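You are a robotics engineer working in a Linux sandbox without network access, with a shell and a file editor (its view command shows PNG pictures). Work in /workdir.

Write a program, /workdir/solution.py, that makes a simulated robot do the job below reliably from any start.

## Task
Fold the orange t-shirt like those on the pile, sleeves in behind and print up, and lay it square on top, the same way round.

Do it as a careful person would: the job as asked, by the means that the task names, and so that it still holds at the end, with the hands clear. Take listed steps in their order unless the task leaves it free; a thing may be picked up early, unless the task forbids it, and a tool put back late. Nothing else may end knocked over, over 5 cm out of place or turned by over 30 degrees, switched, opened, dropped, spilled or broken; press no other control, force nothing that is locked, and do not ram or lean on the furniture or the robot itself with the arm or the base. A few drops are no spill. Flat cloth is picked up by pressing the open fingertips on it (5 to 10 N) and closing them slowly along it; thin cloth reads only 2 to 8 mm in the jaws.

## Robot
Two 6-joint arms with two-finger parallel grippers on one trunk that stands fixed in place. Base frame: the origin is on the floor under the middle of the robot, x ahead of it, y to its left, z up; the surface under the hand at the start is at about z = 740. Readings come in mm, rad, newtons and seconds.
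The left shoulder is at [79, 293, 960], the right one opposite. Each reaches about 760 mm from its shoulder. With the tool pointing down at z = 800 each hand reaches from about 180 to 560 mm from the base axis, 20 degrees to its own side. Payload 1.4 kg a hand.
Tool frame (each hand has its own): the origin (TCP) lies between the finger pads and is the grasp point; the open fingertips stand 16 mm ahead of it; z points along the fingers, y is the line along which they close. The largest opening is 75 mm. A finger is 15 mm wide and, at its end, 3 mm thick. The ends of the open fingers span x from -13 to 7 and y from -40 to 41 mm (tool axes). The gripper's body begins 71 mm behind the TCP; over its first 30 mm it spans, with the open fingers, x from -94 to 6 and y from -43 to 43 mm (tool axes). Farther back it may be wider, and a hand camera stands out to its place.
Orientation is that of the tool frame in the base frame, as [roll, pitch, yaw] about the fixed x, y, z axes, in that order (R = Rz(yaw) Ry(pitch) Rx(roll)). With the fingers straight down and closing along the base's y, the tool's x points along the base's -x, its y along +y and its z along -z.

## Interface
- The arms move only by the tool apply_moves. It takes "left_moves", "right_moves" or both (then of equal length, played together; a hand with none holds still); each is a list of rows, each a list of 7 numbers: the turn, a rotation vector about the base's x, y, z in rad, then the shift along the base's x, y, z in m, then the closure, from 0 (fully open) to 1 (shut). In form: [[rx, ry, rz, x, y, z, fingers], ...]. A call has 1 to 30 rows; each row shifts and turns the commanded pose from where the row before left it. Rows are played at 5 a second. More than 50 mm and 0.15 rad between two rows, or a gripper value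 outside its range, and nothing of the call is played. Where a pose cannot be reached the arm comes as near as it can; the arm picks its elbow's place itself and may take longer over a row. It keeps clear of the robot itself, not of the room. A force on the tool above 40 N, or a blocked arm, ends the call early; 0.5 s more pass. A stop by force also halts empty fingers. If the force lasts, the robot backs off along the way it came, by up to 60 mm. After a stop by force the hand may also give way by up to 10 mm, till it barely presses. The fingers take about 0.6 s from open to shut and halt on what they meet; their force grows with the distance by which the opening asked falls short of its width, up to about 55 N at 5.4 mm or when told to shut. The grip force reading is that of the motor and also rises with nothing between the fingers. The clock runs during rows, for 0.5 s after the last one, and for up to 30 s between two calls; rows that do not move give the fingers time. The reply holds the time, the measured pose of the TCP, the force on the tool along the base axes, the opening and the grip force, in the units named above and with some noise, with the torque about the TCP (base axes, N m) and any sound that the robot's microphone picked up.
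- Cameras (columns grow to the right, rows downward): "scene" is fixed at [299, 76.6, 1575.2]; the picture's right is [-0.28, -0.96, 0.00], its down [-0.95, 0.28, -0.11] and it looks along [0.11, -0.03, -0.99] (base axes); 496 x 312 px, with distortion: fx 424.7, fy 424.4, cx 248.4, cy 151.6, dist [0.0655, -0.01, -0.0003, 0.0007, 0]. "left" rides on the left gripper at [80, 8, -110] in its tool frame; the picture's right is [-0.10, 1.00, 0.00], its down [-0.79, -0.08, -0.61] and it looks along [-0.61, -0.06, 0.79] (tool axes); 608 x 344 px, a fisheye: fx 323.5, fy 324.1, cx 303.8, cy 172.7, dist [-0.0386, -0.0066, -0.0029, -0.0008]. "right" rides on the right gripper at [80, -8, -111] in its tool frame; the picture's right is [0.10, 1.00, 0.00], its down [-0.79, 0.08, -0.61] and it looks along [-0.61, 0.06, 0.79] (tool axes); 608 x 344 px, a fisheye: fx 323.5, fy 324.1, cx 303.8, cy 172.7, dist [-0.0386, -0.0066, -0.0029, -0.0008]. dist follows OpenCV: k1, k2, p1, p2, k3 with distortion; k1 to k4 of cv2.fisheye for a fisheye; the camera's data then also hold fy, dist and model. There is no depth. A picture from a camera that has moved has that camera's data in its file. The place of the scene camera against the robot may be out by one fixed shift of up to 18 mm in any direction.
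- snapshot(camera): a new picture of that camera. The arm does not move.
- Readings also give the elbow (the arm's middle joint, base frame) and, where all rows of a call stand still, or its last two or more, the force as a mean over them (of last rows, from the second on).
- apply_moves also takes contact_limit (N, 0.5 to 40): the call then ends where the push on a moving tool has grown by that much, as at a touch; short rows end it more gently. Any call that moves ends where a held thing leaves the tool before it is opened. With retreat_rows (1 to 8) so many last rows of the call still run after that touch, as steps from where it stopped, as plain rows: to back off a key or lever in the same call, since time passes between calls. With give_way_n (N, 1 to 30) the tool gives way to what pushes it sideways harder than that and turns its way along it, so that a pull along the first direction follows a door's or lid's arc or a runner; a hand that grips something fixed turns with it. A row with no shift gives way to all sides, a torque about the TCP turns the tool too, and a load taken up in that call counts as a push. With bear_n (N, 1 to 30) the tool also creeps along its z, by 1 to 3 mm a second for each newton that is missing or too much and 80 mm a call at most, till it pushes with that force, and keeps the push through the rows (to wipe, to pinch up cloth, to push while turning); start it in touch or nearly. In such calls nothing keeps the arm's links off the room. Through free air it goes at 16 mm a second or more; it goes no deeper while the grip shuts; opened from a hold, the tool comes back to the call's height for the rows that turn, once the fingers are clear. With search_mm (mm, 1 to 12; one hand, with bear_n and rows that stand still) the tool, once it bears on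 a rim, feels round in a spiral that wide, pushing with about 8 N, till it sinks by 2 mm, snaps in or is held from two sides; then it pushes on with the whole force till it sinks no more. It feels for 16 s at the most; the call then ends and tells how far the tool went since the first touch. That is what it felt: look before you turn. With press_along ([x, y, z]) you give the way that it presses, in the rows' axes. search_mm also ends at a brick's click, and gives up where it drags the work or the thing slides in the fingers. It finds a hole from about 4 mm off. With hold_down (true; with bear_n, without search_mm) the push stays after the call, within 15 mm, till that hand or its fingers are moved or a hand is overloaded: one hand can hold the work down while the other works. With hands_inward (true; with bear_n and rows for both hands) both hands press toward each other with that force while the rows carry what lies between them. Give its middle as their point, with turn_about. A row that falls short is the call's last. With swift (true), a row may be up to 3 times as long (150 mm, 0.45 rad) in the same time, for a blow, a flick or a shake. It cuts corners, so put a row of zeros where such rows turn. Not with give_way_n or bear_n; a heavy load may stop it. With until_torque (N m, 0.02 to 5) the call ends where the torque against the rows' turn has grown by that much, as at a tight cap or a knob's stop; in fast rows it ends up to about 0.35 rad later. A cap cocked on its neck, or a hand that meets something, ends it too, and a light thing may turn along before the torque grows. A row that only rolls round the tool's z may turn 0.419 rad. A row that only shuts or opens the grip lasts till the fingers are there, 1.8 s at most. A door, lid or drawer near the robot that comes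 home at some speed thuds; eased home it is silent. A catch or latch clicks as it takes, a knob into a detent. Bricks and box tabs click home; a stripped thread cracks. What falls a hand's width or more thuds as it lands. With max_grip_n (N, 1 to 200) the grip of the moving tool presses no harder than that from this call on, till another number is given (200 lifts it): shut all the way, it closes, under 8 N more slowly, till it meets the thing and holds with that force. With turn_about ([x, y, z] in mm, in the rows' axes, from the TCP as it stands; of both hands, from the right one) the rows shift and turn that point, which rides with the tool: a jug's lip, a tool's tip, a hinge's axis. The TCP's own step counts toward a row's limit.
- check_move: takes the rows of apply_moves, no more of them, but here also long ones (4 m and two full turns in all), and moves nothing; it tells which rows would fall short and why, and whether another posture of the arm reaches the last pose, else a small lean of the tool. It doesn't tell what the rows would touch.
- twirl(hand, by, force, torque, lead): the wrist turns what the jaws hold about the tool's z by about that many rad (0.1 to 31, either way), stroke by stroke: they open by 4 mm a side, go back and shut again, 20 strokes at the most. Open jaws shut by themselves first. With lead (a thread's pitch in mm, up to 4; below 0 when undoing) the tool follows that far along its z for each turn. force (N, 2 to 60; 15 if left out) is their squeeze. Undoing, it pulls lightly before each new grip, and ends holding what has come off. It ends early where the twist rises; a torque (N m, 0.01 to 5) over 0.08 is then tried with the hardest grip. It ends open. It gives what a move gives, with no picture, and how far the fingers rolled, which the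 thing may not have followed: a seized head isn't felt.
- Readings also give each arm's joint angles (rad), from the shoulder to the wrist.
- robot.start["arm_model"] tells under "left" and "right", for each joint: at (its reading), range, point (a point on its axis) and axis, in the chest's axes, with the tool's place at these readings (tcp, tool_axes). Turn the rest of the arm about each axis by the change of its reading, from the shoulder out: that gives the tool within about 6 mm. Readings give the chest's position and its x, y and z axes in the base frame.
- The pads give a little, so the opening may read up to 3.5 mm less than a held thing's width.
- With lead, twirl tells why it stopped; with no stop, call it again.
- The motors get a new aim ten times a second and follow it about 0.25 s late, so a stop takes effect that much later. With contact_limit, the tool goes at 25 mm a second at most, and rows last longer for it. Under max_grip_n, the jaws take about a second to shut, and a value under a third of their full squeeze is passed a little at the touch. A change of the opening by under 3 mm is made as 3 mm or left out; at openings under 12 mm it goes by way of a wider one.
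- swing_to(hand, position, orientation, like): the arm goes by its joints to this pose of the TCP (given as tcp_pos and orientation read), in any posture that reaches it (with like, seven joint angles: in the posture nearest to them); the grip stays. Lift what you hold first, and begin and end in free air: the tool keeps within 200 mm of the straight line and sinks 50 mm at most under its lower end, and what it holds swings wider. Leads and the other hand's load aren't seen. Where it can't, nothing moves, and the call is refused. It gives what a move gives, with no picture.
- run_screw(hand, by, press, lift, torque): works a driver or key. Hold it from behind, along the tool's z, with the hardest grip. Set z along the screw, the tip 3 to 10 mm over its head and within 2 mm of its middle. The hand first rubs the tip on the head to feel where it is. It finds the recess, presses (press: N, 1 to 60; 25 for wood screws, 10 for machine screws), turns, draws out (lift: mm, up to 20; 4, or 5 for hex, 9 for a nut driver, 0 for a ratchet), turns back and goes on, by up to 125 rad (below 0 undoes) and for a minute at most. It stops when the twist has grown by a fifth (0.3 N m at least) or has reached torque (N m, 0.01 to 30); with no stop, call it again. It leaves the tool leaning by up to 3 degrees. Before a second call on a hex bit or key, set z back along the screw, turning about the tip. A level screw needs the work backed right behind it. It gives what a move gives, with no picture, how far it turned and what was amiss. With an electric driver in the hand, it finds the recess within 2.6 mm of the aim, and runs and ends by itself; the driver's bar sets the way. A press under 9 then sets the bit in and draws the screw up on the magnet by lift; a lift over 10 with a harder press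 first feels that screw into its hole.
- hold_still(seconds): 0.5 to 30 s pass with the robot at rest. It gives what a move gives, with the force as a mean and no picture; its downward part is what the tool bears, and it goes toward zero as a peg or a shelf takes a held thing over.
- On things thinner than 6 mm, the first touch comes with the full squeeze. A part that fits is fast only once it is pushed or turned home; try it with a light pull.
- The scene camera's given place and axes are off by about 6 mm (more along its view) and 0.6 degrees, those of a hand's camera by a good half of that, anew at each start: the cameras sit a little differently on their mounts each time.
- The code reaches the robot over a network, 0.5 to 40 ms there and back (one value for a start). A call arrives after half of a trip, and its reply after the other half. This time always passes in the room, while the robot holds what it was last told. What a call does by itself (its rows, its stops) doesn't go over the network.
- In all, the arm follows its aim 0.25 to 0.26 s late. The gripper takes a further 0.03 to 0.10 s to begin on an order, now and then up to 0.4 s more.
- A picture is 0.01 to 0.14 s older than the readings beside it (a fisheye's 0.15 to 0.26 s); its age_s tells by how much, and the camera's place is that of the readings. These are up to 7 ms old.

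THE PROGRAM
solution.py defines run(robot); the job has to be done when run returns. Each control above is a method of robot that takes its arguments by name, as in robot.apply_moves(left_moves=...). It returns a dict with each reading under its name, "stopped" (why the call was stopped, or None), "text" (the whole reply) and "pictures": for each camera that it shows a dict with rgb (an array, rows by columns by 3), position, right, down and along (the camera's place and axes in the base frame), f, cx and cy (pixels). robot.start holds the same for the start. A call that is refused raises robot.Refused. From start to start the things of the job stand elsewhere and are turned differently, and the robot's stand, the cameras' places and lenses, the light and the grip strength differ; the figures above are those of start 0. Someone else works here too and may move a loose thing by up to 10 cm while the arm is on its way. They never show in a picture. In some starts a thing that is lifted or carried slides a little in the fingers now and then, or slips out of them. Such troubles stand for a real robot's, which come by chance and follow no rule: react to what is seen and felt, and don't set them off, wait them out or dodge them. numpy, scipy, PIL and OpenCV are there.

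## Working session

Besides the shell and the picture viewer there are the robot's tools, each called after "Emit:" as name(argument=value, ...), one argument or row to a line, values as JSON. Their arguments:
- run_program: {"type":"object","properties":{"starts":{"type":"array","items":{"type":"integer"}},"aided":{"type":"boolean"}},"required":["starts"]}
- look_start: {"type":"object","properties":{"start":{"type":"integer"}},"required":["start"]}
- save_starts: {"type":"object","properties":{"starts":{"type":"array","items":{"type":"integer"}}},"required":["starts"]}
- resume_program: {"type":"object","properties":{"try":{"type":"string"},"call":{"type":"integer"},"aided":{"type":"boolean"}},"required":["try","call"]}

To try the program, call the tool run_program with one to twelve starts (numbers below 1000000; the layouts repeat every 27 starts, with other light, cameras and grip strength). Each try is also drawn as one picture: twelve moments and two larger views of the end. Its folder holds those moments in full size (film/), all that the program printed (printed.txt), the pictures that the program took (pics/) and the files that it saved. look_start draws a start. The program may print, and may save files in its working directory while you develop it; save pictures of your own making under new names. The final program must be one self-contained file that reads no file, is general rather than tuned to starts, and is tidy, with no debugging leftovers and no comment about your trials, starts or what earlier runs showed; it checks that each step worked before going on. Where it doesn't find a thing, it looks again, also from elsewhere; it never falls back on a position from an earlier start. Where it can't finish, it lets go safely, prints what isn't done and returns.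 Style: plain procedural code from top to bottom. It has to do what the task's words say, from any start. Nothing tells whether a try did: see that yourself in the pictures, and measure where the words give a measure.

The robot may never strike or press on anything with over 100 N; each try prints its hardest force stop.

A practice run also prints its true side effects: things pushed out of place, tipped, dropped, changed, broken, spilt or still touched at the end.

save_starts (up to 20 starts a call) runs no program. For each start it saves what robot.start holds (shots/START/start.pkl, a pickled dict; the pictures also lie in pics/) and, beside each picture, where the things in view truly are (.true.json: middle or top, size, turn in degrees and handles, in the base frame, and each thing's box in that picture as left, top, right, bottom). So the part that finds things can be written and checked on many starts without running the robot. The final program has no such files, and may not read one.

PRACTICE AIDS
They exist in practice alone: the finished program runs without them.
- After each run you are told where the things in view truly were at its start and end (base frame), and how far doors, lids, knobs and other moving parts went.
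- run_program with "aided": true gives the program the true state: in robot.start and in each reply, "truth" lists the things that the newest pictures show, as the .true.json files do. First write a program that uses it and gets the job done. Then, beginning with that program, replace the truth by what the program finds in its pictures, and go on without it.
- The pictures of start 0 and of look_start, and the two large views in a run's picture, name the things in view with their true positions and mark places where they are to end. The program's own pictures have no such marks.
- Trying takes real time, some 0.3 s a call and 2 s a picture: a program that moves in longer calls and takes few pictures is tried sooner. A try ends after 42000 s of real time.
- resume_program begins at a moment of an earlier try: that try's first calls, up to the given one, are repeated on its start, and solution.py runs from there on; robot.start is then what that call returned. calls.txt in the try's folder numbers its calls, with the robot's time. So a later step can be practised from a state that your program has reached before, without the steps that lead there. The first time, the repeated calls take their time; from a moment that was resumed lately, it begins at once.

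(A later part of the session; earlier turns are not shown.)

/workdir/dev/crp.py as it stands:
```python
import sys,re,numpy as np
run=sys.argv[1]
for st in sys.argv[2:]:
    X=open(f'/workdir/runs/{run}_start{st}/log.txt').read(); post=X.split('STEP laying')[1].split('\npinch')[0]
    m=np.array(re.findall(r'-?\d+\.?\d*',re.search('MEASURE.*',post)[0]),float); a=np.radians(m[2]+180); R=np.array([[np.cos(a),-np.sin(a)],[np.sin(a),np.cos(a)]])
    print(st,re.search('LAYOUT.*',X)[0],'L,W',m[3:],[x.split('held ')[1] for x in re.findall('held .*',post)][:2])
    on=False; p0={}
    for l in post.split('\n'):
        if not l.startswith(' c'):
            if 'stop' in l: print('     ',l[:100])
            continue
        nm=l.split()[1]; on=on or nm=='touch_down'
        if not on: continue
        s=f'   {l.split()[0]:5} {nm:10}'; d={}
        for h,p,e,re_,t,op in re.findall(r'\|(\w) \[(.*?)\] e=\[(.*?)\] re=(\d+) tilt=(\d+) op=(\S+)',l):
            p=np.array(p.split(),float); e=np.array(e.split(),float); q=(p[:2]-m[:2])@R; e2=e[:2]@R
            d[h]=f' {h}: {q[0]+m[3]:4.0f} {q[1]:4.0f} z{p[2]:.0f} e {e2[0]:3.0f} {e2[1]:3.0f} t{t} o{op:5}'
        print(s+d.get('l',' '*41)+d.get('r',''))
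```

```bash
cd /workdir/dev; python3 crp.py 049 432 435 436 440 | cut -c1-110; python3 - <<'EOF'
from PIL import Image
i=Image.open('/workdir/runs/049_start435/seq.png'); print(i.size); i.crop((0,0,1860,960)).save('/workdir/tmp/m.png')
EOF
grep -h "^survey" ../runs/049_start435/log.txt ../runs/049_start432/log.txt; grep -h "offset" ../runs/049_start435/log.txt | tail -20
```

```text
432 LAYOUT 0 0 L,W [220. 187.] ['left [ 72. -27.] 8.8', 'right [66. 26.] 7.5']
   c173  touch_down l:   -6   73 z770 e   0   1 t62 o55.9  r:  -14  -72 z769 e  -3  -2 t64 o57.0 
   c174  touch_down l:   -5   73 z770 e   1  -0 t63 o55.9  r:  -13  -70 z765 e   2   2 t64 o57.0 
   c175  touch_down l:   -5   72 z770 e   1  -0 t64 o55.9  r:  -11  -69 z765 e   3   1 t66 o57.0 
   c178  creep      l:    5   70 z770 e  -5  -2 t64 o55.7  r:    3  -65 z765 e   0   3 t66 o56.8 
   c179  creep      l:   18   67 z770 e  -2  -2 t64 o55.7  r:   16  -63 z764 e  -2   4 t66 o56.8 
   c180  creep      l:   30   66 z770 e  -1  -2 t64 o55.7  r:   29  -64 z764 e   0   1 t66 o57.0 
   c181  creep      l:   44   68 z769 e  -0  -1 t64 o55.7  r:   41  -66 z764 e   0   1 t66 o57.0 
   c184  clasp      l:   69   74 z751 e  12   2 t64 o8.8   r:   57  -73 z747 e   3  -2 t66 o7.5  
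435 LAYOUT 3 0 L,W [219. 187.] ['left [ 68. -28.] 7.8', 'right [64. 27.] 5.1']
   c171  touch_down l:    6   64 z777 e   1  -0 t64 o56.8  r:   12  -42 z785 e   3   5 t65 o56.8 
   c172  touch_down l:    7   63 z777 e   1  -0 t65 o56.4  r:   14  -40 z785 e   2   2 t67 o56.8 
   c175  creep      l:   21   64 z777 e  -1   2 t65 o56.8  r:   24  -36 z785 e  -4   5 t68 o56.8 
   c176  creep      l:   38   60 z778 e   4  -1 t65 o56.8  r:   37  -35 z785 e  -1   3 t68 o56.8 
   c177  creep      l:   49   59 z777 e  -3   1 t65 o56.8  r:   51  -37 z785 e   0   2 t68 o56.8 
   c178  creep      l:   61   57 z777 e   2  -0 t65 o56.8  r:   61  -40 z785 e   1   2 t69 o56.8 
   c181  clasp      l:   76   60 z755 e   3  -1 t65 o7.8   r:   74  -47 z765 e  -0  -3 t68 o5.1  
   c184  clasp                                               r:   75  -47 z766 e   1  -0 t68 o13.6 
   c185  clasp                                               r:   10  -49 z766 e  13  -3 t70 o13.3 
   c186  clasp                                               r:   -8  -63 z781 e -14 -16 t56 o57.1 
   c187  clasp                                               r:   -1  -54 z799 e  -6  -6 t60 o57.1 
   c189  clasp                                               r:   15  -21 z803 e   2   6 t65 o57.1 
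   c190  touch_down                                          r:   15  -21 z790 e   0   0 t65 o57.1 
   c191  touch_down                                          r:   18  -17 z787 e   3   4 t66 o57.1 
   c192  touch_down                                          r:   21  -14 z786 e   2   3 t68 o57.1 
   c195  creep                                               r:   31  -12 z787 e  -3   4 t69 o57.1 
   c196  creep                                               r:   44  -11 z787 e   0   3 t70 o57.1 
   c197  creep                                               r:   58  -13 z787 e   0   2 t70 o57.1 
   c198  creep                                               r:   72  -16 z787 e   0   2 t70 o57.1 
   c199  creep                                               r:   79  -21 z787 e   0   2 t71 o57.1 
   c202  clasp                                               r:   91  -26 z764 e  -1  -2 t70 o5.8  
436 LAYOUT 4 0 L,W [223. 189.] ['left [ 66. -30.] 2.9', 'right [67. 22.] 7.5']
   c196  touch_down l:    1   71 z770 e   1  -0 t63 o56.5  r:    4  -58 z776 e   1   2 t64 o57.0 
   c197  touch_down l:    3   71 z770 e   2  -0 t64 o56.5  r:    6  -56 z776 e   2   1 t65 o57.0 
   c200  creep      l:   14   69 z770 e  -3  -1 t65 o56.5  r:   15  -47 z776 e  -5   7 t66 o57.0 
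   c201  creep      l:   29   69 z770 e   1   1 t65 o56.5  r:   25  -45 z776 e  -3   4 t66 o57.0 
   c202  creep      l:   47   70 z771 e   4   2 t65 o56.8  r:   37  -47 z776 e  -1   2 t66 o56.8 
   c203  creep      l:   54   66 z770 e   0   0 t65 o56.5  r:   49  -50 z775 e   0   2 t66 o57.0 
   c204  creep                                               r:   54  -51 z775 e   0   2 t67 o57.0 
   c207  clasp      l:   71   68 z750 e   3  -3 t65 o2.9   r:   71  -63 z753 e   3  -7 t66 o7.5  
   c210  clasp      l:   74   66 z754 e   3  -0 t66 o14.1 
   c211  clasp      l:  -10   71 z752 e  -2   2 t65 o14.1 
   c212  clasp      l:   -8   71 z820 e  -8  -1 t61 o56.8 
   c213  clasp      l:   -1   73 z817 e  -1   1 t63 o56.8 
   c215  clasp      l:   34   66 z781 e   1   3 t63 o56.8 
   c216  touch_down l:   35   65 z771 e   1  -1 t64 o56.5 
   c217  touch_down l:   38   65 z770 e   2  -0 t65 o56.5 
   c220  creep      l:   54   65 z771 e   2   1 t65 o56.8 
   c221  creep      l:   69   62 z771 e   1  -1 t65 o56.5 
   c222  creep      l:   82   61 z771 e  -1   0 t65 o56.5 
   c223  creep      l:   95   60 z771 e  -1   1 t65 o56.5 
   c226  clasp      l:  110   61 z752 e   2  -3 t65 o8.4  
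440 LAYOUT 8 0 L,W [227. 194.] ['left [ 73. -30.] 4.1', 'right [65. 31.] 3.7']
   c179  touch_down l:   -9   75 z769 e   1  -0 t59 o57.0  r:   -3  -52 z774 e   1   2 t64 o57.0 
   c180  touch_down l:   -7   74 z769 e   2  -1 t60 o57.0  r:    0  -50 z774 e   3   2 t65 o57.0 
   c183  creep      l:    2   72 z769 e  -5   0 t60 o57.0  r:   10  -44 z774 e  -4   6 t65 o57.0 
   c184  creep      l:    9   71 z772 e  -7  -0 t61 o57.0  r:   13  -41 z776 e -10   6 t66 o57.0 
         !! stopped in row 3 (left hand): the force on the tool passed its limit at 40 N (the readings are
   c185  creep      l:   16   70 z769 e  -6  -1 t61 o57.0  r:   25  -44 z776 e  -2  -0 t66 o57.0 
   c186  creep      l:   32   69 z769 e   2  -0 t61 o57.0  r:   40  -43 z776 e   1   4 t68 o57.0 
   c187  creep      l:   43   69 z769 e  -3  -0 t61 o57.0  r:   50  -45 z774 e  -1   5 t68 o57.0 
   c188  creep      l:   52   66 z769 e   2  -1 t61 o57.0 
   c191  clasp      l:   71   70 z751 e   8  -1 t62 o4.1   r:   67  -50 z755 e   3  -1 t68 o3.7  
   c194  clasp      l:   73   71 z752 e   1   1 t63 o13.7  r:   67  -51 z755 e   1  -0 t68 o13.7 
   c195  clasp      l:   -2   74 z753 e  13   3 t62 o13.7  r:   -3  -62 z756 e  10 -10 t69 o13.7 
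   c196  clasp      l:   -7   76 z825 e  -4   2 t58 o56.6  r:  -17  -59 z803 e -13  -4 t59 o57.0 
   c197  clasp      l:   -7   75 z810 e  -3   1 t59 o56.6  r:   -6  -54 z819 e  -3   2 t62 o57.0 
   c200  clasp      l:   -4   74 z778 e  -5  -1 t58 o56.6  r:   26  -50 z790 e   1   3 t64 o57.0 
   c201  touch_down l:   -4   73 z769 e   1  -0 t59 o56.6  r:   26  -50 z775 e   0   0 t64 o57.0 
   c202  touch_down l:   -2   72 z769 e   2  -0 t60 o56.2  r:   28  -48 z774 e   2   1 t65 o57.0 
   c205  creep      l:    7   72 z769 e  -5   0 t60 o56.2  r:   41  -44 z774 e  -1   4 t66 o57.0 
   c206  creep      l:   21   70 z769 e  -0  -1 t60 o56.6  r:   55  -43 z774 e  -0   2 t66 o57.0 
   c207  creep      l:   30   70 z769 e  -4  -1 t59 o56.2  r:   68  -44 z774 e   0   2 t66 o57.0 
   c208  creep      l:   47   68 z769 e   6  -1 t59 o56.2  r:   84  -45 z774 e   1   1 t66 o57.0 
   c209  creep      l:   56   69 z768 e  -5   0 t59 o56.6  r:   91  -47 z774 e   0   1 t67 o57.0 
   c210  creep      l:   71   68 z768 e   3  -1 t60 o56.6 
   c213  clasp      l:   88   72 z747 e   6  -0 t60 o8.5   r:  108  -54 z758 e   4  -2 t67 o8.5  
(1860, 1440)
survey [244.4 -12.5  -8.1] 0.9929506545820745 {'scene': array([ -1. ,  -1.5, -14.1,   0. ,  -0. ,   0. ]), 'left': array([-1.8,  0.2, -1.9, -0. , -0. ,  0.1, -0.7,  0.3,  0. ,  2.6, -0.1, -1.4, 11.3,  4.7,  5.4]), 'right': array([ 1.9, -1.4, -1.9,  0.3,  0.2,  0. ,  0.8, -0.4,  0.4, -0.6, -1.7,  2.4, -3.1, -4.7,  5.7])}
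survey [300.3 -22.8   5.1] 0.995004995004995 {'scene': array([-1.9,  4.9, -4.3, -0.1, -0.1, -0.1]), 'left': array([-0.3,  3.5,  2.5, -0.3,  0.1,  0.1, -1.4,  0.3,  1.2, -0.8,  1.6, -1.2,  7. ,  7.5,  1.8]), 'right': array([ 0.7,  2.3,  2.4, -0.3, -0.1, -0.1,  1.3,  0.3,  0.6, -0.5, -1.6,  3. ,  6.2, -8.3, -3. ])}
   offset left -8.445696044068047
   offset left -4.859569935699363
   offset left 2.3551174880807277
   offset left -0.251520655623112
   offset right -6.128564060605981
   offset right -15.120291710413694
   offset right 6.669934634618652
   offset right -1.497612466259906
   offset right -15.571057925396289
   offset right -17.126241327731393
   offset right 7.870942476673507
   offset right -3.314930637406377
   offset left 5.98486778356095
   offset left -16.15566431011234
   offset left -3.1797954914341866
   offset left 0.6471924434435892
   offset right None
   offset right -30.12791988102544
   offset right -5.089697690617028
   offset right -1.254228691207866
```

View /workdir/tmp/m.png

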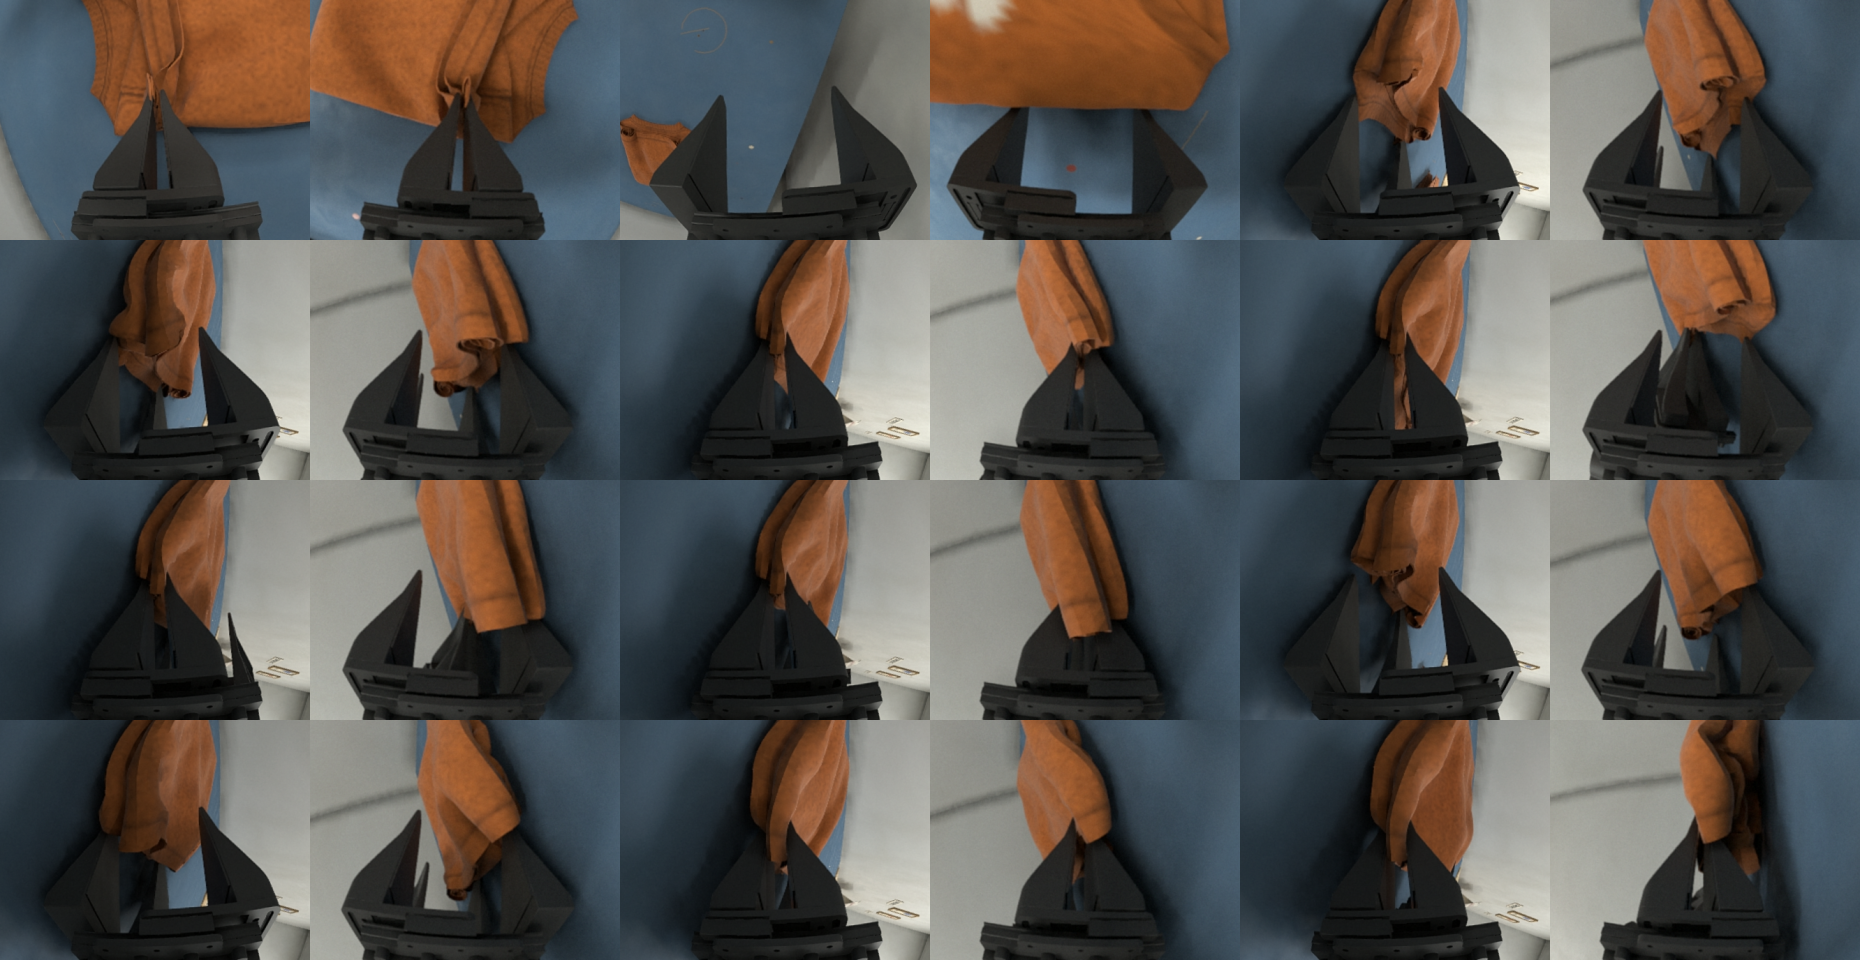

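```bash
cd /workdir/dev; python3 - <<'EOF'
from PIL import Image
W=Image.new('RGB',(1860,1440))
for k,s in enumerate((436,440)):
    i=Image.open(f'/workdir/runs/049_start{s}/seq.png'); W.paste(i.crop((0,0,1860,720)),(0,720*k))
W.save('/workdir/tmp/m.png')
EOF
for s in 436 440; do sed -n '/STEP laying/,$p' ../runs/049_start$s/log.txt | grep offset | tr '\n' ' ' | sed 's/\(\.[0-9]\)[0-9]*/\1/g'; echo; done; python3 crp.py 049 433 438 439 441 442 443 444 607 | cut -c1-110 | awk '/LAYOUT/{print;next} /touch_down/{t=$0} /clasp/{print t; print p; print} {p=$0}'
```

```text
   offset left -1.2    offset left 3.0    offset left -1.3    offset left 0.5    offset right 3.6    offset right -7.8    offset right 5.1    offset right 0.1    offset left -33.7    offset left -8.1    offset left -0.2    offset left 0.0 
   offset left 1.9    offset left 4.4    offset left -1.9    offset left 0.6    offset right 4.0    offset right -12.2    offset right 6.2    offset right -1.5    offset left -5.8    offset left 0.2    offset left -0.0    offset left 0.0    offset right -29.0    offset right -1.5    offset right 0.2    offset right 0.0 
433 LAYOUT 1 0 L,W [230. 191.] ['left [ 65. -29.] 6.7', 'right [69. 20.] 5.8']
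   c172  touch_down l:    9   74 z772 e   1  -0 t65 o55.7  r:    5  -47 z775 e   2   1 t65 o56.8 
   c179  creep                                               r:   54  -42 z775 e  -1   3 t67 o56.8 
   c182  clasp      l:   75   71 z752 e   4  -2 t66 o6.7   r:   74  -56 z752 e   6 -10 t66 o5.8  
438 LAYOUT 6 0 L,W [210. 190.] ['left [ 67. -28.] 8.2', 'right [65. 27.] 8.3']
   c200  touch_down l:   12   64 z774 e   3  -1 t63 o58.6  r:   -9  -46 z768 e   2   1 t64 o57.0 
   c206  creep      l:   61   62 z774 e  -3  -0 t63 o58.7  r:   43  -44 z768 e  -0   2 t65 o56.8 
   c209  clasp      l:   82   65 z755 e   7  -1 t64 o8.2   r:   60  -51 z748 e   4  -3 t65 o8.3  
439 LAYOUT 7 0 L,W [225. 192.] ['left [ 69. -28.] 6.6', 'right [67. 27.] 8.2']
   c175  touch_down l:   -3   77 z768 e   2  -1 t61 o56.6  r:    7  -53 z776 e   3   1 t65 o55.8 
   c181  creep      l:   50   70 z767 e   1  -1 t61 o56.6  r:   57  -48 z776 e   0   1 t66 o55.8 
   c184  clasp      l:   70   75 z749 e   9   0 t62 o6.6   r:   73  -53 z760 e   4  -1 t66 o8.2  
441 LAYOUT 9 0 L,W [207. 198.] ['left [ 68. -29.] 7.0', 'right [66. 26.] 7.0']
   c172  touch_down l:   10   80 z771 e   1  -0 t65 o56.7  r:    2  -51 z775 e   1   2 t65 o56.7 
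   c178  creep      l:   63   76 z771 e   1  -1 t66 o56.7  r:   54  -47 z775 e   0   2 t66 o56.7 
   c181  clasp      l:   81   79 z751 e   4  -1 t66 o7.0   r:   71  -54 z756 e   3  -4 t66 o7.0  
442 LAYOUT 10 0 L,W [222. 186.] ['left [ 69. -31.] 7.0', 'right [67. 23.] 7.5']
   c163  touch_down l:    9   81 z770 e   2  -0 t65 o56.7  r:   -7  -50 z767 e   2   3 t64 o56.9 
   c170  creep                                               r:   45  -48 z767 e  -1   2 t66 o56.9 
   c173  clasp      l:   79   78 z752 e   5  -5 t65 o7.0   r:   63  -58 z747 e   6  -6 t66 o7.5  
443 LAYOUT 11 0 L,W [220. 187.] ['left [ 70. -31.] 6.0', 'right [70. 20.] 7.7']
   c160  touch_down l:    8   67 z771 e   3  -0 t65 o56.8  r:   -2  -49 z773 e   2   1 t65 o56.9 
   c167  creep                                               r:   49  -46 z772 e   0   2 t67 o56.9 
   c170  clasp      l:   79   64 z752 e   4  -3 t66 o6.0   r:   69  -59 z754 e   7  -9 t66 o7.7  
444 LAYOUT 12 0 L,W [226. 181.] ['left [ 69. -29.] 7.2', 'right [67. 25.] 8.4']
   c173  touch_down l:   -6   69 z767 e   2  -0 t62 o56.8  r:   -7  -59 z768 e   2   2 t64 o56.4 
   c179  creep      l:   46   65 z766 e  -2  -1 t63 o56.8  r:   43  -54 z768 e  -0   3 t66 o56.4 
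   c182  clasp      l:   68   67 z746 e   9  -1 t64 o7.2   r:   62  -63 z749 e   5  -5 t66 o8.4  
607 LAYOUT 13 0 L,W [217. 195.] ['left [ 70. -30.] 7.8', 'right [62. 25.] 6.8']
   c175  touch_down l:    5   74 z768 e   2  -0 t63 o56.7  r:  -12  -52 z765 e   2   2 t64 o56.7 
   c181  creep      l:   60   68 z768 e   2  -1 t63 o56.7  r:   39  -45 z764 e   0   1 t65 o56.7 
   c184  clasp      l:   79   71 z749 e   7  -1 t64 o7.8   r:   56  -53 z742 e   3  -5 t65 o6.8  
```

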